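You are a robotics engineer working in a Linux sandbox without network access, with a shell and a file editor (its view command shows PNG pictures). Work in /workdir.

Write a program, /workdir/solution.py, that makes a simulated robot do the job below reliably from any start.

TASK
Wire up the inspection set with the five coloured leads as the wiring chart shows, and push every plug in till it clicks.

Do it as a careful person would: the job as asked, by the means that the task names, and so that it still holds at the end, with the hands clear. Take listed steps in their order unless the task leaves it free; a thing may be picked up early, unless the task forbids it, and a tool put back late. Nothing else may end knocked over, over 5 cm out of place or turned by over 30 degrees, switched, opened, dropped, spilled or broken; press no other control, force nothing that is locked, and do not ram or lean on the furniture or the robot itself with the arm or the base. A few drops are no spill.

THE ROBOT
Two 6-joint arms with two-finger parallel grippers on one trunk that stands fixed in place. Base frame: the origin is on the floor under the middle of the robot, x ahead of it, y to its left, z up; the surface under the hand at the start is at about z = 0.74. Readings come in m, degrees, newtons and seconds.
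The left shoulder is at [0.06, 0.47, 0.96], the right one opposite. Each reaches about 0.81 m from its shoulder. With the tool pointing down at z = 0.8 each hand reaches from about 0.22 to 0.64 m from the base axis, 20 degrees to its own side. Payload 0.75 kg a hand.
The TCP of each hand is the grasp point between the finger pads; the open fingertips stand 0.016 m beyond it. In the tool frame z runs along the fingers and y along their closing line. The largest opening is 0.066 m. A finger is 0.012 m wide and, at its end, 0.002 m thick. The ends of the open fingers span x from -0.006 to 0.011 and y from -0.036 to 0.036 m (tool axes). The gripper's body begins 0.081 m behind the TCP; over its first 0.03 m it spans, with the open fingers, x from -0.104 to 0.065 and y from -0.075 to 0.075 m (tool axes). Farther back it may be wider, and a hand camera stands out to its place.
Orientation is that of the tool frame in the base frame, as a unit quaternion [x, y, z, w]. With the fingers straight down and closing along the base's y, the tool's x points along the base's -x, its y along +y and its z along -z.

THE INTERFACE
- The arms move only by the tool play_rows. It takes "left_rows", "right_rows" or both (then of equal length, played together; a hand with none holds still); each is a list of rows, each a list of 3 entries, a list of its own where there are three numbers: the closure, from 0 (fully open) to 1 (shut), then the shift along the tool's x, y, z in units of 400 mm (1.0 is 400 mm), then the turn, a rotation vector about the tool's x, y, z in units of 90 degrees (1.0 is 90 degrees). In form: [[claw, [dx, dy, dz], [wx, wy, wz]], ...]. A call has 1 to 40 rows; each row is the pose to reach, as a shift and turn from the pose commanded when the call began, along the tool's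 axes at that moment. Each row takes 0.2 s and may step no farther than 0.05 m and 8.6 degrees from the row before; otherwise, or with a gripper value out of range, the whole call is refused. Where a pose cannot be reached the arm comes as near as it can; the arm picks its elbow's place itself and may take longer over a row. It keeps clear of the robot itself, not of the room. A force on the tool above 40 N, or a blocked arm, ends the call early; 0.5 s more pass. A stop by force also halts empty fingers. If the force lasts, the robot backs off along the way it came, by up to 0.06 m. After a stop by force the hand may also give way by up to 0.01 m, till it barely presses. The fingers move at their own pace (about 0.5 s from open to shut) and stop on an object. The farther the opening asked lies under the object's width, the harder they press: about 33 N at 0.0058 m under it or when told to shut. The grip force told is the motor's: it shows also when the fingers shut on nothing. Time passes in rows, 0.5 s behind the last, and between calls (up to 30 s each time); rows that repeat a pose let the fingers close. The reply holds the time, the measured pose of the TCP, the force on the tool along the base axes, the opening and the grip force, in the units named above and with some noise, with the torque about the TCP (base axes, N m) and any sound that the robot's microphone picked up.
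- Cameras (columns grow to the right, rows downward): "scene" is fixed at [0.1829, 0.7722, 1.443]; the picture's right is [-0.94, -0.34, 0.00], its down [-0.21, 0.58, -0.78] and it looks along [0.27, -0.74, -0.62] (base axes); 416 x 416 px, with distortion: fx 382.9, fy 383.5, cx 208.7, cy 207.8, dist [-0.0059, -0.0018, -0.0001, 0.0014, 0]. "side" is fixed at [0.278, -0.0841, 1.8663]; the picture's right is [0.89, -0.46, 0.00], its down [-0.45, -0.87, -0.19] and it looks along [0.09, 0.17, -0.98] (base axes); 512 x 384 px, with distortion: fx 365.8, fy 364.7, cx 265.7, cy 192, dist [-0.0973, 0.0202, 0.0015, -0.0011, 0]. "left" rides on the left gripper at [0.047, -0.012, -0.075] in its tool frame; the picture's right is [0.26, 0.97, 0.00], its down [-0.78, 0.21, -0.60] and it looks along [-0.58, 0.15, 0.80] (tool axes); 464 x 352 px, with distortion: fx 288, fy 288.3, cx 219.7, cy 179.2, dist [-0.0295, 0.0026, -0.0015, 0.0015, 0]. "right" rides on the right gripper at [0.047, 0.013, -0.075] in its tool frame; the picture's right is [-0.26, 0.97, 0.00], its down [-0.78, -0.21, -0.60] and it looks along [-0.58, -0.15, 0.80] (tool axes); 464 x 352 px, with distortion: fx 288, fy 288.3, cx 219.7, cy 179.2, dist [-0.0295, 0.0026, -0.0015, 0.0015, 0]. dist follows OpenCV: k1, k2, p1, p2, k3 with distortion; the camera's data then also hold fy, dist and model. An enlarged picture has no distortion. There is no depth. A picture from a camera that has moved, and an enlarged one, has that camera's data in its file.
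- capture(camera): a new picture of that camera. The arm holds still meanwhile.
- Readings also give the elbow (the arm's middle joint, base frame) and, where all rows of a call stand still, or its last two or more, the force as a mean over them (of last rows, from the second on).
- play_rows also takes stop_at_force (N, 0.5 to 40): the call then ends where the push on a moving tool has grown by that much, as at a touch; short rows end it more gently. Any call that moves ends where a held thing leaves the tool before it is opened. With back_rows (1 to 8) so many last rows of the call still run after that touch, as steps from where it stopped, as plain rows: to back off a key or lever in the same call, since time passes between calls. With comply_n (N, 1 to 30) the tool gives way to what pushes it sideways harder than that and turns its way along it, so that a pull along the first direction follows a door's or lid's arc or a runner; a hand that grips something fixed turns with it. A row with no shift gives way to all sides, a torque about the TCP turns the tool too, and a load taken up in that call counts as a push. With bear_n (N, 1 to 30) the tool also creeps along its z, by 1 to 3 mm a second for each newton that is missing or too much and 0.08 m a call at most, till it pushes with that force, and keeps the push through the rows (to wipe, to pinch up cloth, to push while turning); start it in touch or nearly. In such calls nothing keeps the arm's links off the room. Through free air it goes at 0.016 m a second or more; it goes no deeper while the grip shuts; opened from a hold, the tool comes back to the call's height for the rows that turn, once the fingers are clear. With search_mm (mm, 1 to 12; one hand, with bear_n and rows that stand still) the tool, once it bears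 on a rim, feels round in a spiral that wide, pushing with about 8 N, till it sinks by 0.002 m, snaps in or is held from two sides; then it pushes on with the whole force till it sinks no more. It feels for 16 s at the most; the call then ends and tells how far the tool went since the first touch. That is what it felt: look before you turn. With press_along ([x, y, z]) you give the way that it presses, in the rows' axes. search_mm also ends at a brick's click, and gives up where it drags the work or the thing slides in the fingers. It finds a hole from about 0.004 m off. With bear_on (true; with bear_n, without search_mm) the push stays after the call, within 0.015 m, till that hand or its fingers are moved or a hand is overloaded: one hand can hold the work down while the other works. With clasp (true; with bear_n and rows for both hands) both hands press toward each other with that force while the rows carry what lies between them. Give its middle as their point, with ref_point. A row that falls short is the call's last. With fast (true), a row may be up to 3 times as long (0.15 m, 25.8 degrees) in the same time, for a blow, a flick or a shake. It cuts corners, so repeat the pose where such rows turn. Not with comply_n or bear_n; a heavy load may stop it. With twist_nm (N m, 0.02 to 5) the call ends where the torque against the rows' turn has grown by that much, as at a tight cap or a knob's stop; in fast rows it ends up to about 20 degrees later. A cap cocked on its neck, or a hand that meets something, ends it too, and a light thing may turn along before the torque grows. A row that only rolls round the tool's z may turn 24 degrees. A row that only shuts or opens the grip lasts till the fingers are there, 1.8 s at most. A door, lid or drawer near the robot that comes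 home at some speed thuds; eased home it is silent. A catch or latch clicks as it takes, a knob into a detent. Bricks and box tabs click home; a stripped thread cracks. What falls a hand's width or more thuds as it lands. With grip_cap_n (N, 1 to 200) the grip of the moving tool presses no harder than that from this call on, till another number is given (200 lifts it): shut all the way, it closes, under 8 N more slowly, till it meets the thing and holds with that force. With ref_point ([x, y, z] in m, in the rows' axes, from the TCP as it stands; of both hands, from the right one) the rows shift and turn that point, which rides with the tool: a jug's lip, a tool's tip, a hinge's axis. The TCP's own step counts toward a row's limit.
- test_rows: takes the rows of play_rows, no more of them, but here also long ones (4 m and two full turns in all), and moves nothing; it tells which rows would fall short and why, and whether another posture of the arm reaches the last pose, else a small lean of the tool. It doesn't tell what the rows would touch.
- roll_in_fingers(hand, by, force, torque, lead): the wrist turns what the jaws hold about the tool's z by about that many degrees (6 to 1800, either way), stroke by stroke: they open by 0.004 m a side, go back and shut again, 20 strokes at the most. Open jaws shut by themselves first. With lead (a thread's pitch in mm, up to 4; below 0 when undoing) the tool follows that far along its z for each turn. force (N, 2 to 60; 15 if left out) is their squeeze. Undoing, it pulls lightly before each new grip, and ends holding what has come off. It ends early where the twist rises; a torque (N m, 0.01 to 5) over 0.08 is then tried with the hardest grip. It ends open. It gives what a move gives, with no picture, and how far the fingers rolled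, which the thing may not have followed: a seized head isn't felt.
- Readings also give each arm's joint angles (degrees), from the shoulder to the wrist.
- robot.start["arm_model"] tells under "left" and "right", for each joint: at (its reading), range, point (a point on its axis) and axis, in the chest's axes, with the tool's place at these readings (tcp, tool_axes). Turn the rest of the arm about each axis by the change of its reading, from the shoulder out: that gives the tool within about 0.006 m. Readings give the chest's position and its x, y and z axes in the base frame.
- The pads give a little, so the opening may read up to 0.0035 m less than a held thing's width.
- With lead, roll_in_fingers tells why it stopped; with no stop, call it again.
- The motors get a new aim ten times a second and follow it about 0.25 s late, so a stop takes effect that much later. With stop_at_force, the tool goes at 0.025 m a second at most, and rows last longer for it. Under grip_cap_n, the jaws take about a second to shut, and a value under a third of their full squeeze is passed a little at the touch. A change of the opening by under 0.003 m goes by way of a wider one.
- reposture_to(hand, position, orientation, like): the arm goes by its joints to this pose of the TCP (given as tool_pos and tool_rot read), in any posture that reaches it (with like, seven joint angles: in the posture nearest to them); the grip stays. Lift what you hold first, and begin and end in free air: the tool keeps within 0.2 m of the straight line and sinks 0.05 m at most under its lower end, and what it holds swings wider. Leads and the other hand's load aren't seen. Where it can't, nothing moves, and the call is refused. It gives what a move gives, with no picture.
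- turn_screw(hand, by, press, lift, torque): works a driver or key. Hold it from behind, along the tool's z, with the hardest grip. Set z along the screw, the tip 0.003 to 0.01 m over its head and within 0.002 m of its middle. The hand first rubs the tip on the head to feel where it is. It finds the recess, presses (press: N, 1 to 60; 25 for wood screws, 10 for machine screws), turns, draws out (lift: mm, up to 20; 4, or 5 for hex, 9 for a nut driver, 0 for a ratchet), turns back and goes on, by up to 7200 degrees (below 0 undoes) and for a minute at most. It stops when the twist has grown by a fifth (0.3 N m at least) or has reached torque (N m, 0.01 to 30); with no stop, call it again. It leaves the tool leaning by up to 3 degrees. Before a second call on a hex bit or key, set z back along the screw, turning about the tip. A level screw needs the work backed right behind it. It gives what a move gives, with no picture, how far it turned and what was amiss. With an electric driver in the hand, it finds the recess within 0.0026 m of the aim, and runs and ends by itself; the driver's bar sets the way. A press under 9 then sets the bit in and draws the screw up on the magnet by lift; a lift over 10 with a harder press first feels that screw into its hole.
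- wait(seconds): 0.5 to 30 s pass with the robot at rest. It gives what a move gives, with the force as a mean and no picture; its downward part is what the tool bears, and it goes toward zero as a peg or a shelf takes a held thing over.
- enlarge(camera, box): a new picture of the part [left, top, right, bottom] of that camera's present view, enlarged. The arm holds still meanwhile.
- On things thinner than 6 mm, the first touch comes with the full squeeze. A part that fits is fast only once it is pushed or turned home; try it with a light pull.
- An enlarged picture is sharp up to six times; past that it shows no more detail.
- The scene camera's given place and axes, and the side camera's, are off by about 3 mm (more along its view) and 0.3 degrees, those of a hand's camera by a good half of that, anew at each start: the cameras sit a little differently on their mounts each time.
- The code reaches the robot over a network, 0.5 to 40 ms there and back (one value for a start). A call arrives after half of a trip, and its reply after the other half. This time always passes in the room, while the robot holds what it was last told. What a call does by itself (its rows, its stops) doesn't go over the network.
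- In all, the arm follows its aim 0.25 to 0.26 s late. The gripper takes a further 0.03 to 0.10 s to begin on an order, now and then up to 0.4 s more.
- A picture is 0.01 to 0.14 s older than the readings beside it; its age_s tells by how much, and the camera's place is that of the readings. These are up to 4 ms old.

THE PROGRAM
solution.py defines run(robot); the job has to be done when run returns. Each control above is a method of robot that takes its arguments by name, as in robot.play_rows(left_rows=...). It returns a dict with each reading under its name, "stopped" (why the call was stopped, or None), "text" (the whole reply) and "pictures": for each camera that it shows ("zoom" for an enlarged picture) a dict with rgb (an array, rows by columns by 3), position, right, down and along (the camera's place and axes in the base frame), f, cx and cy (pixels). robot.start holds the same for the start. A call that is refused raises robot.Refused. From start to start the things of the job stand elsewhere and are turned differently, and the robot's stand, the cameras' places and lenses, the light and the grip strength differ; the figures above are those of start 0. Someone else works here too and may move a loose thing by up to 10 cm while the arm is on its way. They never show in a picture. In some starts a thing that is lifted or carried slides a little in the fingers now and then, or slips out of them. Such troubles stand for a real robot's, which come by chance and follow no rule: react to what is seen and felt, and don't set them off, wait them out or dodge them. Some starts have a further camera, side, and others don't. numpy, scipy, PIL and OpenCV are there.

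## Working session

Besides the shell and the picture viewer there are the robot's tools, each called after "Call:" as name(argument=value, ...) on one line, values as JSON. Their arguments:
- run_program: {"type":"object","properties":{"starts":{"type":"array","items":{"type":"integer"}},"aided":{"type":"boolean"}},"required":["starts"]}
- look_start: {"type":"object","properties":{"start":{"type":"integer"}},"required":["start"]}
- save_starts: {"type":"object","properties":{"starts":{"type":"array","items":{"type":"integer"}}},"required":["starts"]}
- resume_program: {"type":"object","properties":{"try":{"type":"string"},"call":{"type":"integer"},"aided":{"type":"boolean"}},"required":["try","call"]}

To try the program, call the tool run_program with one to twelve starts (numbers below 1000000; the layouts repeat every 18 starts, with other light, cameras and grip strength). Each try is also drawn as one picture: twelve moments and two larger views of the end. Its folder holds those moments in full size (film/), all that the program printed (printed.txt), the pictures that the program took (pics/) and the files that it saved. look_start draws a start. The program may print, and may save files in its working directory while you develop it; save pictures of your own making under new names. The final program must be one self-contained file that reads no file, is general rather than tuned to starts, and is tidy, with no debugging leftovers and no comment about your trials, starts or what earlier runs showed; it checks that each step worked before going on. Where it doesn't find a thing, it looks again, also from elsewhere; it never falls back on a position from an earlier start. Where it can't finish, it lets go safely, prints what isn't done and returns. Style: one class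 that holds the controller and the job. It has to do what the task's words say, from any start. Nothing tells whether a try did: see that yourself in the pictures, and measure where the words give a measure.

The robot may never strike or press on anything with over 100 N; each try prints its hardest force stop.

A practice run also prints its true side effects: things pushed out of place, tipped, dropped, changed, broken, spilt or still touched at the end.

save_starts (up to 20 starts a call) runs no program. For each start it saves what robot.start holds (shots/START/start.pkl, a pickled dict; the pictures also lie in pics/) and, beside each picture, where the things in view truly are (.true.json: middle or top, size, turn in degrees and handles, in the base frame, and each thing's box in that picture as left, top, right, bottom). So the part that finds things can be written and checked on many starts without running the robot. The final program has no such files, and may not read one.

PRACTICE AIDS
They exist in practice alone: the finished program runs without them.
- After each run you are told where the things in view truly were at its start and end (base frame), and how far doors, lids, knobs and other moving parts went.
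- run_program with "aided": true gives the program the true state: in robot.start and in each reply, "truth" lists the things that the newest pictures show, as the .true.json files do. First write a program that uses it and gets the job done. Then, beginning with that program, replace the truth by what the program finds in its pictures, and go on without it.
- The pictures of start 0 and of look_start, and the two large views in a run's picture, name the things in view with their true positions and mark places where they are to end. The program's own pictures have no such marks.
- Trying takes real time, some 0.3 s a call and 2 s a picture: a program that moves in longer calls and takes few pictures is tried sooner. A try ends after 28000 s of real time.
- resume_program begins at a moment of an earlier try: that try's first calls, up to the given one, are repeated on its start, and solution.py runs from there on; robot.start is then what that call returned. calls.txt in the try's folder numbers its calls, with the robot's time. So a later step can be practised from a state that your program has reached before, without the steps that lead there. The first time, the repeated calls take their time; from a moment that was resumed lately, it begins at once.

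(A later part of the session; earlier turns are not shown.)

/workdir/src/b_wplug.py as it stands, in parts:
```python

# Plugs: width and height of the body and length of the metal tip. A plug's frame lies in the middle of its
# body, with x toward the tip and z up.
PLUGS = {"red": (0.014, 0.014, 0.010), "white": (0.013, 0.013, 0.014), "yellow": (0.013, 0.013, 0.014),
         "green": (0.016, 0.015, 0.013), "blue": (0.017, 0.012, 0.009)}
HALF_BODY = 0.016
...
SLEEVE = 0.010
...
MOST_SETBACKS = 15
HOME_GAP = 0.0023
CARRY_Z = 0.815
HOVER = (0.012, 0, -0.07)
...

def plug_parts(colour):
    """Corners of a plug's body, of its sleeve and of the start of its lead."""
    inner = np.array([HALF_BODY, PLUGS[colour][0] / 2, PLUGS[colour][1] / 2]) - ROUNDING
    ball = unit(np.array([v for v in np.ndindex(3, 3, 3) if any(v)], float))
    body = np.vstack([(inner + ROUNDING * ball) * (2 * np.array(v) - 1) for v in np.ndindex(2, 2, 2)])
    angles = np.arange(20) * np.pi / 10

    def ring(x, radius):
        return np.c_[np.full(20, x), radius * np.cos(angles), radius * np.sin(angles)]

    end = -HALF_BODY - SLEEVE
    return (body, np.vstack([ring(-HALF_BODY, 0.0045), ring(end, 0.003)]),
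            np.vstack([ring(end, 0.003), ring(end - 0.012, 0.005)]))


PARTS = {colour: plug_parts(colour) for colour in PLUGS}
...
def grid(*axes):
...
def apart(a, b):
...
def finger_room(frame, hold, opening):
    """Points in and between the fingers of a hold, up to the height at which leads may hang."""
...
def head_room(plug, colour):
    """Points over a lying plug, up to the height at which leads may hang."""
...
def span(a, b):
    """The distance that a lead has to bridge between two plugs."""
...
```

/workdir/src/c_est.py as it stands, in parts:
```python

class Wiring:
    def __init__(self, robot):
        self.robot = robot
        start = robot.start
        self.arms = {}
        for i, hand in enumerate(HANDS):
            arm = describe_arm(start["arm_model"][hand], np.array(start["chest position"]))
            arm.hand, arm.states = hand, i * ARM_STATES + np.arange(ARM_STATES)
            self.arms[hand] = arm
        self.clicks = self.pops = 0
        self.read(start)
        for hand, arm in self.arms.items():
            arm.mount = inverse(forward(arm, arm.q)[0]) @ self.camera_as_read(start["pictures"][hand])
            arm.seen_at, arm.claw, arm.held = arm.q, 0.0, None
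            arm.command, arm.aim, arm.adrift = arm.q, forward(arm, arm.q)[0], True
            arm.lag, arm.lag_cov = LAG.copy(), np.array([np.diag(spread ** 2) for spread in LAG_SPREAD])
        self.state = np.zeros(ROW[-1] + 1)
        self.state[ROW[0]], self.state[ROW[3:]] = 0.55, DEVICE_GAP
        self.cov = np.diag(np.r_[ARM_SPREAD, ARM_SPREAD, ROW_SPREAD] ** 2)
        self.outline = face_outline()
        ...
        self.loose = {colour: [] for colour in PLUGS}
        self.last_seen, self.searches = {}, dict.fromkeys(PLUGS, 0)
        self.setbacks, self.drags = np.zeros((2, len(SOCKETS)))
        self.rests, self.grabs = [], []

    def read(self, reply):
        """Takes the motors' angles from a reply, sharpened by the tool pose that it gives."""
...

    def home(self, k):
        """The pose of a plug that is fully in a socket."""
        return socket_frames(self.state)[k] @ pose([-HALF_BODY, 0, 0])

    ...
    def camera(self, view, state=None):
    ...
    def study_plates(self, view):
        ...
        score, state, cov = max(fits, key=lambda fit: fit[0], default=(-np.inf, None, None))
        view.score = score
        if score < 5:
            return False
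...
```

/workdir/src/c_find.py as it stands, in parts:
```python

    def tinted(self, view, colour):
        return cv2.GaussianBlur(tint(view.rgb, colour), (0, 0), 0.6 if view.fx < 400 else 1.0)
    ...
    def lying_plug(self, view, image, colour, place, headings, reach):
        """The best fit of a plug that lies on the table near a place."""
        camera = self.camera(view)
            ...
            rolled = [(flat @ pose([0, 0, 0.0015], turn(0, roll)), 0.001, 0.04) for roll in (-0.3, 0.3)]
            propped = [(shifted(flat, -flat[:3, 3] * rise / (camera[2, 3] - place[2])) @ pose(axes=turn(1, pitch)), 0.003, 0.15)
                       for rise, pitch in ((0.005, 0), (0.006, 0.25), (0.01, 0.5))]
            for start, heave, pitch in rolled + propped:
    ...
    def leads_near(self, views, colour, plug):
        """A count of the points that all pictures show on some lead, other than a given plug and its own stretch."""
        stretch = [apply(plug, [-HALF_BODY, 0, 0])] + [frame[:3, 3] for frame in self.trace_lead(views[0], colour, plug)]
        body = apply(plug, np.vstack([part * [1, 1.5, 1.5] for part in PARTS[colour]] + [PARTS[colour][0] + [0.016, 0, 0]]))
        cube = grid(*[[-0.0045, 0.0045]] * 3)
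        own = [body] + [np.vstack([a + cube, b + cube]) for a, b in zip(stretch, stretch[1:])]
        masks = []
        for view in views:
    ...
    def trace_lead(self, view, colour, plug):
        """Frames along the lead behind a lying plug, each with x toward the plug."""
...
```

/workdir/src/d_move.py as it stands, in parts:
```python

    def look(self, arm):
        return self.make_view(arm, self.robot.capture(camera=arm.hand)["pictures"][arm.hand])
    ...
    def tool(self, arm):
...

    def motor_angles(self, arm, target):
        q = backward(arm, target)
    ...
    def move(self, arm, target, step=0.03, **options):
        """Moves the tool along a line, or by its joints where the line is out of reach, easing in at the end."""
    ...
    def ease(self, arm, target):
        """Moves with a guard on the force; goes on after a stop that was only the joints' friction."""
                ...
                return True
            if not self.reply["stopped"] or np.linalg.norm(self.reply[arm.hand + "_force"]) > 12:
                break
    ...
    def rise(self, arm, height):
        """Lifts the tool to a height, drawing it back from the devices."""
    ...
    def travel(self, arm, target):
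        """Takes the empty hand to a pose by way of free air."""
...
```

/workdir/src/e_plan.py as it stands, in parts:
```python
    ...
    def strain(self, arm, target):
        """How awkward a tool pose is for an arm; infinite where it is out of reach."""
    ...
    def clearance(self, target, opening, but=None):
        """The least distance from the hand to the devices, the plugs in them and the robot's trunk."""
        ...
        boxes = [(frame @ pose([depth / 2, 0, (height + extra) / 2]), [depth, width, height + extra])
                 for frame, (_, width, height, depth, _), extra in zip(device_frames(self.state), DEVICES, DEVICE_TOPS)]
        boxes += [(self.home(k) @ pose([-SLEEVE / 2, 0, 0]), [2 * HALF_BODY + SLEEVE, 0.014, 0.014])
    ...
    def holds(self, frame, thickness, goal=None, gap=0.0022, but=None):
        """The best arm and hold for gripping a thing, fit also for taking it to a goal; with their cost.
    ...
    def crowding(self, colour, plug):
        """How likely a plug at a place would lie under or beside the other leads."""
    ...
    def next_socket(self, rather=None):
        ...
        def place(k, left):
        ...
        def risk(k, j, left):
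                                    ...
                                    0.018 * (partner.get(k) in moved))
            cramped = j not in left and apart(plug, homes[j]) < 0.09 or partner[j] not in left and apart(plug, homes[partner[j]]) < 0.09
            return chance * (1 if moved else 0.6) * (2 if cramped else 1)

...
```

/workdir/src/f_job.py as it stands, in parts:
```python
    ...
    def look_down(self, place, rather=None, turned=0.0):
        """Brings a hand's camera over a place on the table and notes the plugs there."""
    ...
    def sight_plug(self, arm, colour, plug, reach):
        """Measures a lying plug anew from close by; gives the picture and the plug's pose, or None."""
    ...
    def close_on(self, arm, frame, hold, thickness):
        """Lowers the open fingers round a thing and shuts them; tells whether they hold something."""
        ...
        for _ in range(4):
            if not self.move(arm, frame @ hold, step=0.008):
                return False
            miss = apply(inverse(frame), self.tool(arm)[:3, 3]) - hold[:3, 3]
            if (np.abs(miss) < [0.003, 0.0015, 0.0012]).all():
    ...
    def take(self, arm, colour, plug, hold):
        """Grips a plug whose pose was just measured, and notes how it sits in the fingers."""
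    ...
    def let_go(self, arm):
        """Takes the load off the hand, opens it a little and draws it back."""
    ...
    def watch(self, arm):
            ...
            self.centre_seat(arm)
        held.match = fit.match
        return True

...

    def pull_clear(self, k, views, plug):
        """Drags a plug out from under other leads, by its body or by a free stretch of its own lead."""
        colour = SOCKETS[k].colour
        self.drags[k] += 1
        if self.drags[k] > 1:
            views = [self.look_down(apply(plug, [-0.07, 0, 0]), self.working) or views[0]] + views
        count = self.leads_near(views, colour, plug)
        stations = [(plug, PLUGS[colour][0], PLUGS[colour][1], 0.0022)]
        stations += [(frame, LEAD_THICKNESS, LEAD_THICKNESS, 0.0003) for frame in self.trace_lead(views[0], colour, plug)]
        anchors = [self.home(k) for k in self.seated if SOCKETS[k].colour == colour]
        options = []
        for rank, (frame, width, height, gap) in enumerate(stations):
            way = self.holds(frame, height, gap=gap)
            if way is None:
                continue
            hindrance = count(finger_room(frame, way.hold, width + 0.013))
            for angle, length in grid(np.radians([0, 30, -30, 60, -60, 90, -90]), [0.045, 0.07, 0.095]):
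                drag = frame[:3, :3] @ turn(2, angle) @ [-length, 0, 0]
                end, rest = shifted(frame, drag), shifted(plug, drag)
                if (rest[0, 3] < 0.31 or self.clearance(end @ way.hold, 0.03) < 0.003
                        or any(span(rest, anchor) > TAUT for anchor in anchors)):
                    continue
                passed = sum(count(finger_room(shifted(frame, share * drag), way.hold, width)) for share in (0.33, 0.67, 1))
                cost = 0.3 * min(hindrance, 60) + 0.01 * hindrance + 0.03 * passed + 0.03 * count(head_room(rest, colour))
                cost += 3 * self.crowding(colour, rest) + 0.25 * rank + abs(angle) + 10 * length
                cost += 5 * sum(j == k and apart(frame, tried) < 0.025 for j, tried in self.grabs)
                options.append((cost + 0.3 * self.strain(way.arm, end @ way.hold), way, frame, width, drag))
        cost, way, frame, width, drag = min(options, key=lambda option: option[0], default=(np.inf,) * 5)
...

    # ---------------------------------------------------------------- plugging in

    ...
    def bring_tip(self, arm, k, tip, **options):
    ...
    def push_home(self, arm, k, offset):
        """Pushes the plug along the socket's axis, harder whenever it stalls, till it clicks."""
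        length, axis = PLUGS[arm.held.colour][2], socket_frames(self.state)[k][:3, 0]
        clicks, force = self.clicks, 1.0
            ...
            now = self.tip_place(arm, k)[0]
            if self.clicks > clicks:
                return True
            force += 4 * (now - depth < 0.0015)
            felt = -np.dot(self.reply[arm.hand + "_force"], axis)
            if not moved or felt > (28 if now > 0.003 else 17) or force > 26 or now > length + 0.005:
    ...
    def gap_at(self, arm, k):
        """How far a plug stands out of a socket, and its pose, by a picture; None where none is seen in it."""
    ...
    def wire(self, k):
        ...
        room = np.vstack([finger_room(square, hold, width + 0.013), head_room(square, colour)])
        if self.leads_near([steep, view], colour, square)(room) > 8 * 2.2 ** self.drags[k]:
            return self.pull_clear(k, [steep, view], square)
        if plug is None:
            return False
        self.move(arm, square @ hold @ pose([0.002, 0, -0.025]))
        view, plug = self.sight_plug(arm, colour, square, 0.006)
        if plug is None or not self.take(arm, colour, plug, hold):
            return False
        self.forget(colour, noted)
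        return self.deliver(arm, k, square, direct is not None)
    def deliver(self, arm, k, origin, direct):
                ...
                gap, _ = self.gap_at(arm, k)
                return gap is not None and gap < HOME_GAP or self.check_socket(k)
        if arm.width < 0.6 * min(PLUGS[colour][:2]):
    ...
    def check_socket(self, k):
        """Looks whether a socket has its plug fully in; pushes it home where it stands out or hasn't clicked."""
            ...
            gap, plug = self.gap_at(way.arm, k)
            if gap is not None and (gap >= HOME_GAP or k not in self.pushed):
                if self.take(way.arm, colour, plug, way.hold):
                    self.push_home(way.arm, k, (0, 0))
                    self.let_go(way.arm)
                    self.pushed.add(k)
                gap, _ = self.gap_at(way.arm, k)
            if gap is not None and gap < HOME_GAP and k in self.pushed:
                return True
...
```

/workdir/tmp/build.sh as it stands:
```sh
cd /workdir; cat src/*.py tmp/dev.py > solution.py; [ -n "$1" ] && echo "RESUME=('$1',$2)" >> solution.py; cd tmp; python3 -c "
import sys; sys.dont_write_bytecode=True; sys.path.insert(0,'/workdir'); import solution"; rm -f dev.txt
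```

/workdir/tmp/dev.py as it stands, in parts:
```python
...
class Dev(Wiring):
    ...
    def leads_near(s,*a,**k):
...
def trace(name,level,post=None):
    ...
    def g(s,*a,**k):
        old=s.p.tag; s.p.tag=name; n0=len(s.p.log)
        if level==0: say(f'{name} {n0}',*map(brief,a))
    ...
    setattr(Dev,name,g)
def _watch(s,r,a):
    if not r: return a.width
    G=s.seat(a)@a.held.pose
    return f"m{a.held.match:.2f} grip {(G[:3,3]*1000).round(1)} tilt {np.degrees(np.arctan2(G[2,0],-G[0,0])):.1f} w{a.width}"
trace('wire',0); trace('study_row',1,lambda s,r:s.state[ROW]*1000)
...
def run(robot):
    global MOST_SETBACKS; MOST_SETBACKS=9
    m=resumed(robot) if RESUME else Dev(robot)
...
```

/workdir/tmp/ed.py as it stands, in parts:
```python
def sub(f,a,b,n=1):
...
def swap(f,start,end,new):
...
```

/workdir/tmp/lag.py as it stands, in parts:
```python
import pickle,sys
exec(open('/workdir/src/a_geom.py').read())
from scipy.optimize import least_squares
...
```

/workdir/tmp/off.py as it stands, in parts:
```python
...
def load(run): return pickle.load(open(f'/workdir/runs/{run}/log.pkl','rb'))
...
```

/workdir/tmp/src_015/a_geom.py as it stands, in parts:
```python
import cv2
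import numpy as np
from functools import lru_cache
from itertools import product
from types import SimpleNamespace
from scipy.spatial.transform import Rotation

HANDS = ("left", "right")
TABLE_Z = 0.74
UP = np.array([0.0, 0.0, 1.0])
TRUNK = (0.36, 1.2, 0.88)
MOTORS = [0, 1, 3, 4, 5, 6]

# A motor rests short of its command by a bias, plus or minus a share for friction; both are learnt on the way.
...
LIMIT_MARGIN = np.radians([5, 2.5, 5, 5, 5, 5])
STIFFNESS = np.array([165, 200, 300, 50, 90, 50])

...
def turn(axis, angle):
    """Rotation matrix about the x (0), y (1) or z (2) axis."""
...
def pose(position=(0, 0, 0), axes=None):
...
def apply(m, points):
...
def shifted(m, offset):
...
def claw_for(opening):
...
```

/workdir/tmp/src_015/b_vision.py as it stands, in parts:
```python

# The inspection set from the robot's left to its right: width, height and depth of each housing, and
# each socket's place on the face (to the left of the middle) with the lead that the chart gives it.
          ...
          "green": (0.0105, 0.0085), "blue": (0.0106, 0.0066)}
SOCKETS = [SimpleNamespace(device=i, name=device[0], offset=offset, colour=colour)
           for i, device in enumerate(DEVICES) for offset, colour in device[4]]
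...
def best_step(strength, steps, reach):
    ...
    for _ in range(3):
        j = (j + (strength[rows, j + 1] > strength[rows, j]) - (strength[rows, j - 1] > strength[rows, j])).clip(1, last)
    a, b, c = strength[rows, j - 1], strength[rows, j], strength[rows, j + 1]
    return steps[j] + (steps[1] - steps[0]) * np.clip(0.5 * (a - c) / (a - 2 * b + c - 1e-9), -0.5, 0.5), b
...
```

View /workdir/tmp/a.png

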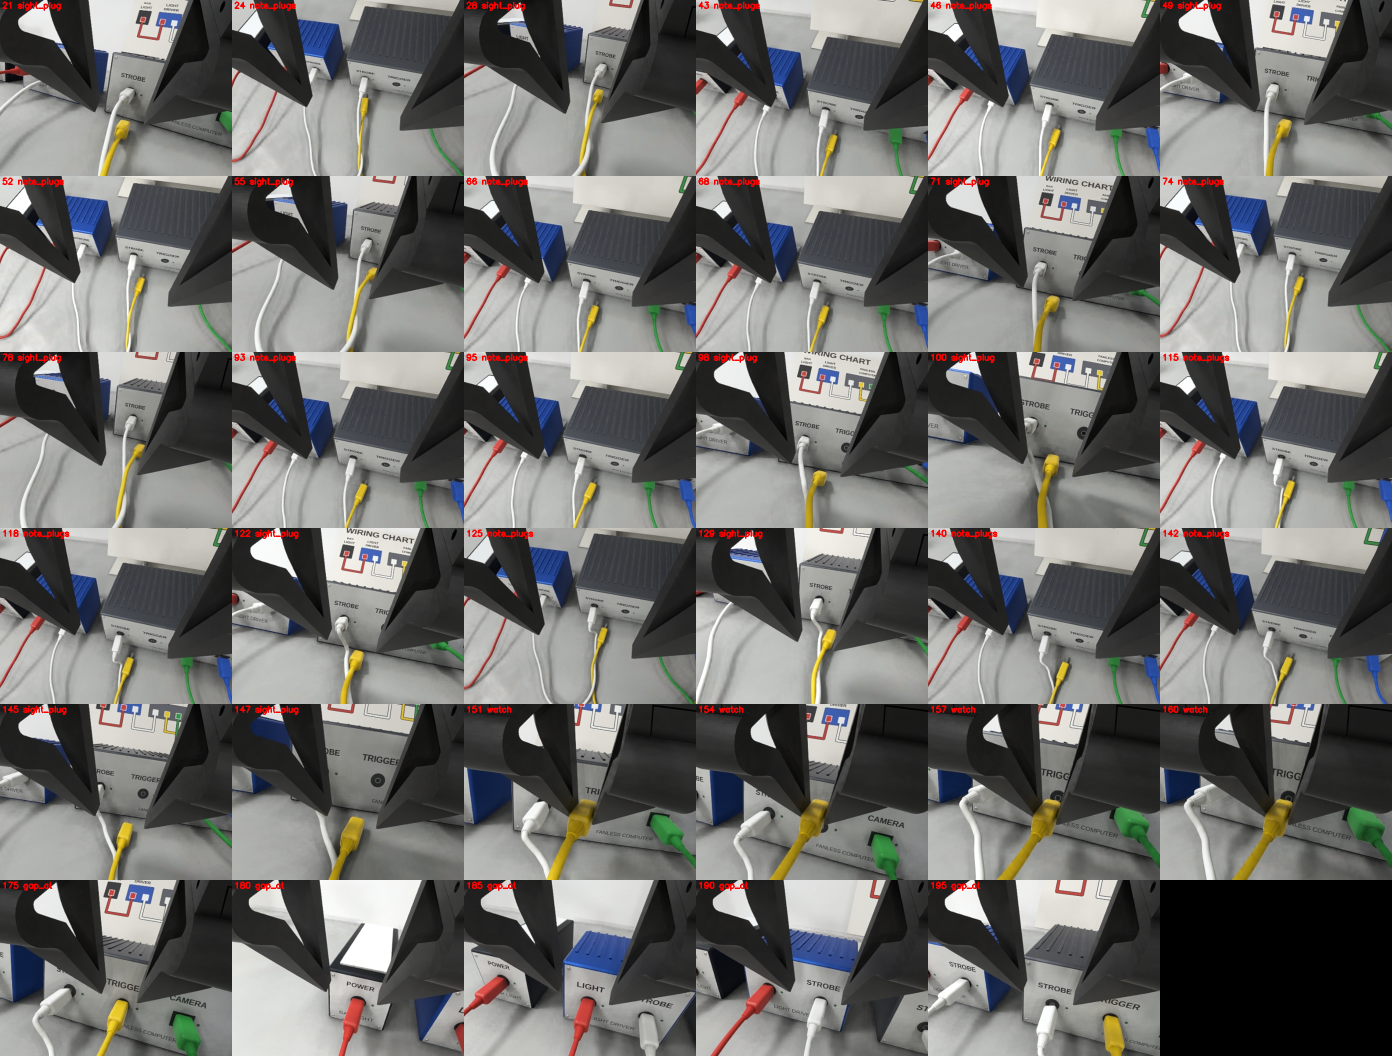

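```bash
cd /workdir/tmp && cat > t39.py <<'E'
from off import *
for run in ('019_start12','018_start12'):
    log=load(run); out=[]; last=None
    for i,(n,k,r,m) in enumerate(log):
        if r.get('truth') and n=='capture':
            for t in r['truth']:
                if t['name']=='white plug' and abs(t['centre'][1]-0.145)<0.03:
                    v=(tuple(t['centre']),t['yaw'],t.get('tilt'))
                    if v!=last: out.append((i,*v)); last=v
    print(run,*out,sep='\n  ')
    print([(i,r['heard']) for i,(n,k,r,m) in enumerate(log) if r.get('heard')])
log=load('019_start12')
for i in list(range(99,114))+list(range(195,216)): print(i,log[i][0][:7],log[i][3]['tag'],log[i][2].get('heard'),log[i][2]['left_force'],log[i][2]['left_tool_pos'],log[i][2]['left_width'])
E
python3 t39.py
```

```text
019_start12
  (7, (0.531, 0.145, 0.78), -90.0, 90)
  (43, (0.528, 0.144, 0.78), -89.0, 91)
  (93, (0.527, 0.144, 0.78), -89.0, 91)
  (100, (0.527, 0.144, 0.779), -89.0, 92)
  (115, (0.525, 0.144, 0.779), -89.0, 92)
  (140, (0.525, 0.144, 0.779), -89.0, 91)
  (151, (0.525, 0.144, 0.78), -89.0, 91)
  (154, (0.525, 0.144, 0.78), -89.0, 90)
  (160, (0.525, 0.144, 0.78), -89.0, 91)
  (210, (0.531, 0.145, 0.78), -90.0, 90)
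[(171, 'snap'), (282, 'snap')]
018_start12
  (7, (0.531, 0.145, 0.78), -90.0, 90)
  (39, (0.53, 0.145, 0.779), -89.0, 91)
  (62, (0.53, 0.144, 0.78), -89.0, 91)
  (109, (0.53, 0.145, 0.78), -89.0, 91)
  (129, (0.529, 0.144, 0.78), -89.0, 91)
  (149, (0.529, 0.145, 0.78), -89.0, 91)
  (191, (0.529, 0.144, 0.78), -89.0, 91)
  (229, (0.531, 0.145, 0.78), -90.0, 90)
[(296, 'snap')]
99 play_ro wire None [-6.4, 3.9, 2.2] [0.4676, 0.1242, 0.7726] 0.0348Traceback (most recent call last):
  File "/workdir/tmp/t39.py", line 13, in <module>
    for i in list(range(99,114))+list(range(195,216)): print(i,log[i][0][:7],log[i][3]['tag'],log[i][2].get('heard'),log[i][2]['left_force'],log[i][2]['left_tool_pos'],log[i][2]['left_width'])
                                                                                                                     ~~~~~~~~~^^^^^^^^^^^^^^
KeyError: 'left_force'
```

```bash
cd /workdir/tmp && sed -i "s/for i in list(range(99,114))+list(range(195,216)): print/for i in [j for j in list(range(99,114))+list(range(195,210)) if 'left_force' in log[j][2]]: print/" t39.py && python3 t39.py | tail -28; python3 - <<'E'
import pickle
log=pickle.load(open('/workdir/runs/016_start12/log.pkl','rb'))
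for i in list(range(176,188))+list(range(412,424)):
    r=log[i][2]
    if 'left_force' in r: h='left' if i<300 else 'right'; print(i,log[i][3]['tag'],r.get('heard'),r[h+'_force'],r[h+'_tool_pos'])
E
```

```text
[(296, 'snap')]
99 play_ro wire None [-6.4, 3.9, 2.2] [0.4676, 0.1242, 0.7726] 0.0348
101 play_ro close_on None [-32.4, 9.8, 15.5] [0.4967, 0.1107, 0.7567] 0.0266
102 repostu close_on None [-8.4, 2.0, 6.5] [0.4962, 0.1105, 0.7569] 0.0266
103 play_ro close_on None [-20.4, 6.0, 7.9] [0.4995, 0.1107, 0.7567] 0.0262
104 repostu close_on None [-10.0, 2.6, 4.8] [0.4979, 0.109, 0.7569] 0.0265
105 play_ro close_on None [-21.0, 4.4, 8.6] [0.4998, 0.1102, 0.7567] 0.0263
106 repostu close_on None [-9.4, 2.4, 4.5] [0.498, 0.1091, 0.7568] 0.0264
107 play_ro close_on None [-19.8, 4.8, 8.5] [0.4998, 0.1104, 0.7567] 0.0263
108 play_ro close_on None [-28.5, 8.0, 16.9] [0.5001, 0.1114, 0.756] 0.0147
109 play_ro let_go None [-12.6, 6.1, 8.9] [0.498, 0.1111, 0.7564] 0.0137
110 play_ro let_go None [-7.9, 1.6, 6.0] [0.4969, 0.1096, 0.7567] 0.0273
111 repostu let_go None [-7.0, 3.3, 5.9] [0.4964, 0.1094, 0.7568] 0.0273
112 play_ro let_go None [3.4, -3.5, -3.6] [0.4654, 0.1123, 0.7864] 0.0267
113 play_ro  None [0.3, -0.5, -2.5] [0.4648, 0.1115, 0.8502] 0.0267
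197 play_ro close_on None [-3.1, 3.4, 1.2] [0.52, 0.1454, 0.7953] 0.0258
198 play_ro close_on None [-8.4, 6.2, 2.8] [0.5206, 0.1454, 0.7953] 0.0121
199 play_ro push_home None [-12.5, 6.3, 6.6] [0.5226, 0.146, 0.7953] 0.012
200 play_ro push_home None [-15.7, 8.9, 6.5] [0.523, 0.146, 0.7952] 0.012
201 play_ro push_home None [-13.3, 6.6, 3.7] [0.5258, 0.1463, 0.7953] 0.012
202 play_ro push_home None [-19.1, 10.2, 6.9] [0.527, 0.146, 0.7954] 0.012
203 play_ro push_home None [-25.9, 9.8, 7.1] [0.5272, 0.146, 0.7953] 0.012
204 play_ro push_home None [-27.4, 6.6, 9.8] [0.5274, 0.146, 0.7952] 0.012
205 play_ro push_home None [-24.2, 1.0, 10.9] [0.5275, 0.1461, 0.795] 0.012
206 play_ro push_home None [-32.0, 5.5, 3.3] [0.528, 0.1461, 0.7955] 0.012
207 play_ro let_go None [-3.9, 3.1, 2.8] [0.5275, 0.1459, 0.7959] 0.012
208 play_ro let_go None [-1.2, 1.6, -0.9] [0.5277, 0.1459, 0.7965] 0.0248
209 play_ro let_go None [4.4, -4.6, -2.4] [0.5076, 0.1455, 0.8332] 0.0248
177 line_up None [-5.1, 4.3, 0.5] [0.5115, 0.1447, 0.7943]
178 line_up None [2.0, -2.4, -2.3] [0.5104, 0.1458, 0.794]
179 push_home None [-5.0, 3.6, 0.5] [0.5146, 0.1468, 0.7952]
180 push_home None [-7.5, 5.3, 0.6] [0.5175, 0.1463, 0.7943]
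181 push_home None [-9.5, 6.0, 1.6] [0.5213, 0.1462, 0.7943]
182 push_home None [-13.0, 7.1, 4.2] [0.5223, 0.1462, 0.7944]
183 push_home None [-14.8, 6.8, 3.4] [0.5238, 0.1462, 0.7944]
184 push_home snap [-18.8, 6.8, 1.8] [0.5281, 0.1464, 0.7942]
185 let_go None [-3.3, 1.5, 2.0] [0.528, 0.1463, 0.7944]
186 let_go None [0.4, 0.1, -0.2] [0.5285, 0.1466, 0.7947]
187 let_go None [4.0, -3.2, -1.8] [0.5084, 0.1465, 0.8352]
412 push_home None [-7.9, -3.8, 1.3] [0.5188, -0.1377, 0.7906]
413 push_home None [-9.9, -6.2, 2.4] [0.5199, -0.1376, 0.7905]
414 push_home None [-12.9, -5.6, 1.5] [0.5235, -0.1376, 0.7903]
415 push_home None [-15.7, -6.0, 1.7] [0.5249, -0.1376, 0.7903]
416 push_home snap [-15.6, -3.9, 0.2] [0.5293, -0.1377, 0.7904]
417 let_go None [-1.5, -2.2, -2.7] [0.5292, -0.1379, 0.7904]
418 let_go None [-2.3, -1.1, -0.4] [0.529, -0.1383, 0.7903]
419 let_go None [5.6, 3.9, -1.2] [0.5226, -0.1396, 0.8337]
422  None [6.2, 4.9, -1.4] [0.4984, -0.1401, 0.8523]
423  None [-3.4, -8.4, -0.5] [0.3715, 0.0461, 0.8971]
```

```bash
cd /workdir/tmp && cat > t40.py <<'E'
from off import *
import re,collections
rows=[]
for d in sorted(glob.glob('/workdir/runs/01[2-6]_start*')):
    run=d.split('/')[-1]; log=load(run); s=int(run.split('start')[1]); off={2:.1,14:.1,6:-.1,11:-.1,17:-.1}.get(s%18,0)
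    Y=np.array([0.415,0.31,0.25,0.145,0.085,0.025,-0.035,-0.135,-0.23,-0.35])+off
    seen=collections.defaultdict(list)
    for l in open(d+'/dev.txt'):
        m=re.match(r' gap_at (\d+)-\d+ (.) (\d) -> \[(-?[\d.]+) ',l)
        if m:
            i,h,k,g=int(m[1]),m[2],int(m[3]),float(m[4])*1000; c=SOCKETS[k].colour
            for t in log[i][2].get('truth') or []:
                if t['name']==c+' plug' and abs(t['centre'][1]-Y[k])<0.01 and t['centre'][2]>0.77:
                    true=(0.545-HALF_BODY+(PLUGS[c][2]-SLEEVE)/2-t['centre'][0])*1000
                    seen[k].append((true,g,h))
    for k,v in seen.items(): rows.append((run,k,SOCKETS[k].colour,v[0][0],v[-1][0],v[0][1],v[-1][1],v[-1][2]))
for c in PLUGS:
    R=[r for r in rows if r[2]==c]
    print(c,'first',sorted(collections.Counter(round(r[3],1) for r in R).items()),'last',sorted(collections.Counter(round(r[4],1) for r in R).items()),'creep',sorted(collections.Counter(round(r[4]-r[3],1) for r in R).items()))
    for h in 'lr':
        e=[r[6]-r[4] for r in R if r[7]==h]
        if e: print('    ',h,len(e),np.mean(e).round(2),np.std(e).round(2),np.min(e).round(1),np.max(e).round(1))
log=load('019_start12'); last=None
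for i,(n,k,r,m) in enumerate(log):
    if r.get('truth') and n=='capture':
        for t in r['truth']:
            if t['name']=='yellow plug' and t['centre'][1]<0 and t['centre']!=last: print(i,t['centre'],end='; '); last=t['centre']
E
python3 t40.py
```

```text
red first [(0.0, 19), (1.0, 20), (2.0, 6)] last [(0.0, 19), (1.0, 20), (2.0, 6)] creep [(0.0, 45)]
     l 45 -1.23 0.45 -2.7 -0.5
white first [(0.0, 29), (1.0, 17)] last [(0.0, 29), (1.0, 17)] creep [(0.0, 46)]
     l 46 -0.19 0.3 -0.7 0.8
yellow first [(0.0, 27), (1.0, 16)] last [(0.0, 27), (1.0, 16)] creep [(0.0, 43)]
     l 17 -0.83 0.23 -1.4 -0.4
     r 26 -1.56 0.44 -2.4 -0.7
green first [(-0.5, 4), (0.5, 27), (1.5, 11)] last [(-0.5, 2), (0.5, 29), (1.5, 11)] creep [(0.0, 40), (1.0, 2)]
     l 16 -1.41 0.42 -2.0 -0.6
     r 26 -1.95 0.42 -2.6 -1.1
blue first [(-0.5, 1), (0.5, 36), (1.5, 6)] last [(0.5, 36), (1.5, 7)] creep [(0.0, 41), (1.0, 2)]
     l 2 -0.8 0.0 -0.8 -0.8
     r 41 -1.44 0.44 -2.4 -0.5
7 [0.484, -0.111, 0.749]; 43 [0.483, -0.111, 0.749]; 66 [0.483, -0.111, 0.75]; 115 [0.484, -0.111, 0.75]; 140 [0.485, -0.111, 0.75]; 264 [0.483, -0.112, 0.806]; 267 [0.499, -0.133, 0.817]; 270 [0.503, -0.134, 0.78]; 273 [0.509, -0.135, 0.779]; 286 [0.53, -0.135, 0.78]; 
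```

```bash
cd /workdir/tmp && python3 - <<'E'
from ed import *
sub('f_job.py','''till it clicks."""
        length, axis''','''till it clicks; then flush."""
        length, axis''')
sub('f_job.py','''            if self.clicks > clicks:
                return True
''','''            if self.clicks > clicks:
                self.bring_tip(arm, k, [now + 0.003, *offset], push=(force + 3) * axis)
                return True
''')
sub('f_job.py','return gap is not None and gap < HOME_GAP or self.check_socket(k)','return gap is not None and gap < FLUSH_GAP or self.check_socket(k)')
sub('f_job.py','''            if gap is not None and (gap >= HOME_GAP or k not in self.pushed):
                if self.take(way.arm, colour, plug, way.hold):
                    self.push_home(way.arm, k, (0, 0))
                    self.let_go(way.arm)
                    self.pushed.add(k)
                gap, _ = self.gap_at(way.arm, k)
''','''            doubtful = gap is not None and (gap >= FLUSH_GAP or k not in self.pushed)
            if doubtful and self.take(way.arm, colour, plug, way.hold):
                self.push_home(way.arm, k, (0, 0))
                self.let_go(way.arm)
                self.pushed.add(k)
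                gap, _ = self.gap_at(way.arm, k)
''')
sub('b_wplug.py','HOME_GAP = 0.0023\n','FLUSH_GAP = 0.001\nHOME_GAP = 0.0023\n')
sub('f_job.py','''            if not self.move(arm, frame @ hold, step=0.008):
                return False
''','''            if not self.move(arm, frame @ hold, step=0.008) or np.linalg.norm(self.force(arm)) > 20:
                return False
''')
sub('f_job.py','-np.dot(self.reply[arm.hand + "_force"], axis)','-self.force(arm) @ axis')
sub('d_move.py','np.linalg.norm(self.reply[arm.hand + "_force"]) > 12','np.linalg.norm(self.force(arm)) > 12')
sub('d_move.py','''    def motor_angles(''','''    def force(self, arm):
        return np.array(self.reply[arm.hand + "_force"])

    def motor_angles(''')
sub('f_job.py','''        if self.leads_near([steep, view], colour, square)(room) > 8 * 2.2 ** self.drags[k]:
            return self.pull_clear(k, [steep, view], square)
        if plug is None:
            return False
        self.move(arm, square @ hold @ pose([0.002, 0, -0.025]))
        view, plug = self.sight_plug(arm, colour, square, 0.006)
        if plug is None or not self.take(arm, colour, plug, hold):
            return False
''','''        if self.fumbles[k] > 1 or self.leads_near([steep, view], colour, square)(room) > 8 * 2.2 ** self.drags[k]:
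            return self.pull_clear(k, [steep, view], square)
        if plug is not None:
            self.move(arm, square @ hold @ pose([0.002, 0, -0.025]))
            _, plug = self.sight_plug(arm, colour, square, 0.006)
        if plug is None or not self.take(arm, colour, plug, hold):
            self.fumbles[k] += 1
            return False
''')
sub('f_job.py','''        self.drags[k] += 1
''','''        self.drags[k] += 1
        self.fumbles[k] = 0
''')
sub('c_est.py','self.setbacks, self.drags = np.zeros((2, len(SOCKETS)))','self.setbacks, self.drags, self.fumbles = np.zeros((3, len(SOCKETS)))')
sub('c_est.py','        view.score = score\n','')
sub('f_job.py','        held.match = fit.match\n','')
s=open('dev.py').read()
s=s.replace('def _watch(s,r,a):','''_fit=fit_plug; BEST=[0]
def fit_plug(*a):
    f=_fit(*a); BEST.append(f.match); return f
def _watch(s,r,a):
    first=BEST[-1] if BEST[-1]>=0.7 and len(BEST)<3 else max(BEST[-5:]); ''').replace('''; 
    if not r''','''
    if not r''').replace('{a.held.match:.2f}','{first:.2f}')
s=s.replace("        old=s.p.tag; s.p.tag=name;","        del BEST[1:]; old=s.p.tag; s.p.tag=name;").replace('MOST_SETBACKS=9','MOST_SETBACKS=12')
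open('dev.py','w').write(s)
E
sh build.sh; awk 'length>120{print FILENAME": "FNR": "length}' ../src/*.py; grep -n 'def _watch' -A4 dev.py; grep -n 'LAMP_OFFSET\|\.name\b' ../src/*.py | cut -c1-120
```

```text
../src/b_vision.py: 97: 121
../src/c_find.py: 35: 128
../src/c_find.py: 105: 121
../src/c_find.py: 106: 124
../src/e_plan.py: 93: 136
../src/f_job.py: 156: 122
../src/f_job.py: 170: 124
../src/f_job.py: 171: 122
65:def _watch(s,r,a):
66-    first=BEST[-1] if BEST[-1]>=0.7 and len(BEST)<3 else max(BEST[-5:])
67-    if not r: return a.width
68-    G=s.seat(a)@a.held.pose
69-    return f"m{first:.2f} grip {(G[:3,3]*1000).round(1)} tilt {np.degrees(np.arctan2(G[2,0],-G[0,0])):.1f} w{a.width}"
../src/b_vision.py:18:LAMP_OFFSET = -0.0156
../src/f_job.py:408:                print(f"Not done: the {socket.colour} lead is not plugged into the {socket.name}.")
```

```bash
cd /workdir/tmp && python3 - <<'E'
from ed import *
sub('a_geom.py','''import cv2
import numpy as np
from functools import lru_cache
from itertools import product
from types import SimpleNamespace
from scipy.spatial.transform import Rotation

HANDS = ("left", "right")
TABLE_Z = 0.74
UP = np.array([0.0, 0.0, 1.0])
TRUNK = (0.36, 1.2, 0.88)
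MOTORS = [0, 1, 3, 4, 5, 6]
''','''"""Wires up the inspection set: five leads, ten plugs, each pushed into its socket till it clicks.

The hand cameras do all the measuring. Every picture of the devices' face plates refines one estimate of where
the row of devices stands and of how far each arm truly is from its readings. Plugs are found by their colour and
outline, on the table and between the fingers. A plug that no hand can take straight to its socket is first laid
down elsewhere, and one that lies under a lead is first dragged clear. At the end every socket is looked at again.

Lengths are in metres and poses are 4 x 4 matrices in the base frame, unless a name or a note says otherwise.
"""
from functools import lru_cache
from itertools import product
from types import SimpleNamespace

import cv2
import numpy as np
from scipy.spatial.transform import Rotation

# -------------------------------------------------------------------- the robot

HANDS = ("left", "right")
TABLE_Z = 0.74
UP = np.array([0.0, 0.0, 1.0])
TRUNK = (0.36, 1.2, 0.88)  # depth, width and height of the stand under the chest
MOTORS = [0, 1, 3, 4, 5, 6]  # the joint readings that belong to a motor
''')
sub('a_geom.py','STIFFNESS = np.array([165, 200, 300, 50, 90, 50])','STIFFNESS = np.array([165, 200, 300, 50, 90, 50])  # N m per radian')
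sub('b_vision.py','''# The inspection set from''','''# -------------------------------------------------------------------- the devices and their pictures

# The inspection set from''')
swap('b_vision.py','DEVICE_TOPS','SOCKETS = [','''DEVICE_TOPS = (0, 0, 0, 0.005, 0.045, 0.003)  # how far lenses and knobs stand over each housing
DEVICE_GAP = 0.042  # first guess of the space between two housings
DEVICE_FOOT = 0.001
PLATE_RIM = 0.002
SOCKET_HEIGHT = 0.039
# The dark surround of each kind of socket: a radius, or half a width and half a height.
BEZELS = {"red": (0.0085,), "white": (0.0075,), "yellow": (0.0075,),
          "green": (0.0105, 0.0085), "blue": (0.0106, 0.0066)}
''')
sub('b_vision.py','''        j = (j + (strength[rows, j + 1] > strength[rows, j]) - (strength[rows, j - 1] > strength[rows, j])).clip(1, last)
''','''        here = strength[rows, j]
        j = (j + (strength[rows, j + 1] > here) - (strength[rows, j - 1] > here)).clip(1, last)
''')
swap('b_wplug.py','# Plugs: width','def plug_parts','''# -------------------------------------------------------------------- the plugs and their leads

# Width and height of each plug's body and the length of its metal tip. A plug's frame lies in the middle of its
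# body, with x toward the tip and z up.
PLUGS = {"red": (0.014, 0.014, 0.010), "white": (0.013, 0.013, 0.014), "yellow": (0.013, 0.013, 0.014),
         "green": (0.016, 0.015, 0.013), "blue": (0.017, 0.012, 0.009)}
HALF_BODY = 0.016
ROUNDING = 0.003
SLEEVE = 0.010
LEAD_LENGTH = 0.35
LEAD_THICKNESS = 0.0045
TAUT = 0.87 * LEAD_LENGTH  # the longest span that a lead is asked to bridge
HANGING = 0.044  # how high over the table a plugged lead may hang
HEADINGS = np.radians(np.arange(0, 360, 10))

CARRY_Z = 0.815
HOVER = (0.012, 0, -0.07)  # where the tool waits before a grip, in its own frame
BEFORE_SOCKET = (-0.03, 0, 0.035)  # where a plug waits before it goes in, from its seated pose
FLUSH_GAP = 0.001  # a plug that seems to stand out farther is pushed again
HOME_GAP = 0.0023  # a plug that still does after that push isn't in
MOST_SETBACKS = 15  # steps spent on one socket before it is given up


''')
sub('c_find.py','''            propped = [(shifted(flat, -flat[:3, 3] * rise / (camera[2, 3] - place[2])) @ pose(axes=turn(1, pitch)), 0.003, 0.15)
''','''            upward = -flat[:3, 3] / (camera[2, 3] - place[2])
            propped = [(shifted(flat, rise * upward) @ pose(axes=turn(1, pitch)), 0.003, 0.15)
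''')
sub('c_find.py','''"""The best fit of a plug that lies on the table near a place."""''','''"""The best fit of a plug that lies on the table near a place: flat, rolled or propped up by its lead."""''')
sub('c_find.py','''        stretch = [apply(plug, [-HALF_BODY, 0, 0])] + [frame[:3, 3] for frame in self.trace_lead(views[0], colour, plug)]
        body = apply(plug, np.vstack([part * [1, 1.5, 1.5] for part in PARTS[colour]] + [PARTS[colour][0] + [0.016, 0, 0]]))
''','''        stretch = [apply(plug, [-HALF_BODY, 0, 0])]
        stretch += [frame[:3, 3] for frame in self.trace_lead(views[0], colour, plug)]
        parts = PARTS[colour]
        body = apply(plug, np.vstack([part * [1, 1.5, 1.5] for part in parts] + [parts[0] + [HALF_BODY, 0, 0]]))
''')
sub('e_plan.py','''            cramped = j not in left and apart(plug, homes[j]) < 0.09 or partner[j] not in left and apart(plug, homes[partner[j]]) < 0.09
''','''            cramped = any(apart(plug, homes[i]) < 0.09 for i in {j, partner[j]} - left)
''')
sub('f_job.py','''        stations += [(frame, LEAD_THICKNESS, LEAD_THICKNESS, 0.0003) for frame in self.trace_lead(views[0], colour, plug)]
''','''        stations += [(frame, LEAD_THICKNESS, LEAD_THICKNESS, 0.0003)
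                     for frame in self.trace_lead(views[0], colour, plug)]
''')
swap('f_job.py','''                passed = sum(count(finger_room''','''                cost += 5 * sum(''','''                passed = sum(count(finger_room(shifted(frame, share * drag), way.hold, width))
                             for share in (0.33, 0.67, 1))
                cost = 0.3 * min(hindrance, 60) + 0.01 * hindrance + 0.03 * (passed + count(head_room(rest, colour)))
                cost += 3 * self.crowding(colour, rest) + 0.25 * rank + abs(angle) + 10 * length
''')
# split pull_clear into planning and doing
s=open('/workdir/src/f_job.py').read()
i=s.index('    def pull_clear('); j=s.index('    # ---------------------------------------------------------------- plugging in')
s=s[:i]+'''    def pull_clear(self, k, views, plug):
        """Drags a plug out from under other leads; a more crowded grip is put up with each time."""
        colour = SOCKETS[k].colour
        self.drags[k] += 1
        self.fumbles[k] = 0
        if self.drags[k] > 1:
            views = [self.look_down(apply(plug, [-0.07, 0, 0]), self.working) or views[0]] + views
        drag = self.best_drag(k, views, plug)
        if drag is None or drag.cost > 10 + 7 * self.drags[k]:
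            return False
        arm, frame = drag.way.arm, drag.frame
        self.grabs.append((k, frame))
        self.rise(arm, 0.85)
        arm.claw = claw_for(drag.width + 0.02)
        self.travel(arm, frame @ drag.way.hold @ pose(HOVER))
        _, seen = self.sight_plug(arm, colour, plug, 0.01)
        if seen is not None:
            frame = shifted(frame, (seen[:3, 3] - plug[:3, 3]) * [1, 1, 0])
        self.move(arm, frame @ drag.way.hold @ pose([0, 0, -0.02]))
        if self.close_on(arm, frame, drag.way.hold, drag.width):
            self.ease(arm, shifted(self.tool(arm), drag.shift + 0.003 * UP))
        self.let_go(arm)
        return True

'''+s[j:]
open('/workdir/src/f_job.py','w').write(s)
open('/workdir/src/e_plan.py','a').write('''
    def best_drag(self, k, views, plug):
        """Where to grip a covered plug or a free stretch of its lead, and how to drag it into the open."""
        colour = SOCKETS[k].colour
        count = self.leads_near(views, colour, plug)
        stations = [(plug, PLUGS[colour][0], PLUGS[colour][1], 0.0022)]
        stations += [(frame, LEAD_THICKNESS, LEAD_THICKNESS, 0.0003)
                     for frame in self.trace_lead(views[0], colour, plug)]
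        anchors = [self.home(j) for j in self.seated if SOCKETS[j].colour == colour]
        options = []
        for rank, (frame, width, height, gap) in enumerate(stations):
            way = self.holds(frame, height, gap=gap)
            if way is None:
                continue
            hindrance = count(finger_room(frame, way.hold, width + 0.013))
            repeats = sum(j == k and apart(frame, tried) < 0.025 for j, tried in self.grabs)
            grip_cost = 0.3 * min(hindrance, 60) + 0.01 * hindrance + 5 * repeats + 0.25 * rank
            for angle, length in grid(np.radians([0, 30, -30, 60, -60, 90, -90]), [0.045, 0.07, 0.095]):
                shift = frame[:3, :3] @ turn(2, angle) @ [-length, 0, 0]
                end, rest = shifted(frame, shift) @ way.hold, shifted(plug, shift)
                if rest[0, 3] < 0.31 or self.clearance(end, 0.03) < 0.003 or any(span(rest, a) > TAUT for a in anchors):
                    continue
                met = count(head_room(rest, colour))
                met += sum(count(finger_room(shifted(frame, part * shift), way.hold, width)) for part in (0.33, 0.67, 1))
                cost = grip_cost + 0.03 * met + 3 * self.crowding(colour, rest) + abs(angle) + 10 * length
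                options.append(SimpleNamespace(cost=cost + 0.3 * self.strain(way.arm, end), way=way, frame=frame,
                                               width=width, shift=shift))
        return min(options, key=lambda option: option.cost, default=None)
''')
sub('e_plan.py','''                met += sum(count(finger_room(shifted(frame, part * shift), way.hold, width)) for part in (0.33, 0.67, 1))
''','''                for share in (0.33, 0.67, 1):
                    met += count(finger_room(shifted(frame, share * shift), way.hold, width))
''')
sub('c_est.py','''class Wiring:
''','''# -------------------------------------------------------------------- the controller and the job

class Wiring:
    """Measures, moves and wires. Sockets are numbered from the robot's left, as in SOCKETS."""

''')
sub('c_find.py','''    def tinted(self, view, colour):''','''    # ---------------------------------------------------------------- plugs and leads in pictures

    def tinted(self, view, colour):''')
s=open('/workdir/src/c_find.py').read(); i=s.index('    def look(self, arm):'); tail=s[i:]; open('/workdir/src/c_find.py','w').write(s[:i].rstrip('\n')+'\n')
sub('c_est.py','    def home(self, k):',tail.rstrip('\n')+'\n\n    def home(self, k):')
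E
sh build.sh; awk 'length>120{print FILENAME": "FNR": "length}' ../src/*.py; cat > lint.py <<'E'
import ast,sys,glob,re,builtins
src=''.join(open(f).read() for f in sorted(glob.glob('/workdir/src/*.py'))); T=ast.parse(src)
names=[n.id for n in ast.walk(T) if isinstance(n,ast.Name) and isinstance(n.ctx,ast.Load)]+[n.attr for n in ast.walk(T) if isinstance(n,ast.Attribute) and isinstance(n.ctx,ast.Load)]
top=set()
for n in T.body:
    if isinstance(n,(ast.FunctionDef,ast.ClassDef)): top.add(n.name)
    if isinstance(n,ast.Assign): top|={x.id for t in n.targets for x in ast.walk(t) if isinstance(x,ast.Name)}
    if isinstance(n,(ast.Import,ast.ImportFrom)): top|={a.asname or a.name for a in n.names}
print('unused top',[t for t in top if t not in names])
C=[n for n in T.body if isinstance(n,ast.ClassDef)][0]; meth={m.name for m in C.body if isinstance(m,ast.FunctionDef)}
print('unused meth',[m for m in meth if m not in names])
attrs={n.attr for n in ast.walk(T) if isinstance(n,ast.Attribute) and isinstance(n.ctx,ast.Store)}
print('unread attrs',[a for a in attrs if a not in names])
print('unknown self',{n.attr for n in ast.walk(T) if isinstance(n,ast.Attribute) and isinstance(n.value,ast.Name) and n.value.id=='self'}-meth-attrs)
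for f in [n for n in T.body if isinstance(n,ast.FunctionDef)]+[m for m in C.body if isinstance(m,ast.FunctionDef)]:
    st={n.id for n in ast.walk(f) if isinstance(n,ast.Name) and isinstance(n.ctx,ast.Store)}|{n.arg for n in ast.walk(f) if isinstance(n,ast.arg)}|{n.name for n in ast.walk(f) if isinstance(n,(ast.FunctionDef,ast.ExceptHandler)) and n is not f}
    ld={n.id for n in ast.walk(f) if isinstance(n,ast.Name) and isinstance(n.ctx,ast.Load)}
    u=st-ld-{'_','self'}; und=ld-st-top-set(dir(builtins)); sh=st&top
    if u or und or sh: print(f.name,'unused',u,'undefined',und,'shadows',sh)
E
python3 lint.py
```

```text
unused top []
unused meth ['__init__']
unread attrs []
unknown self set()
backward unused set() undefined set() shadows {'span'}
plate_edges unused set() undefined set() shadows {'level'}
anchor unused {None} undefined set() shadows set()
follow unused set() undefined set() shadows {'run'}Traceback (most recent call last):
  File "<stdin>", line 176, in <module>
ValueError: substring not found
```

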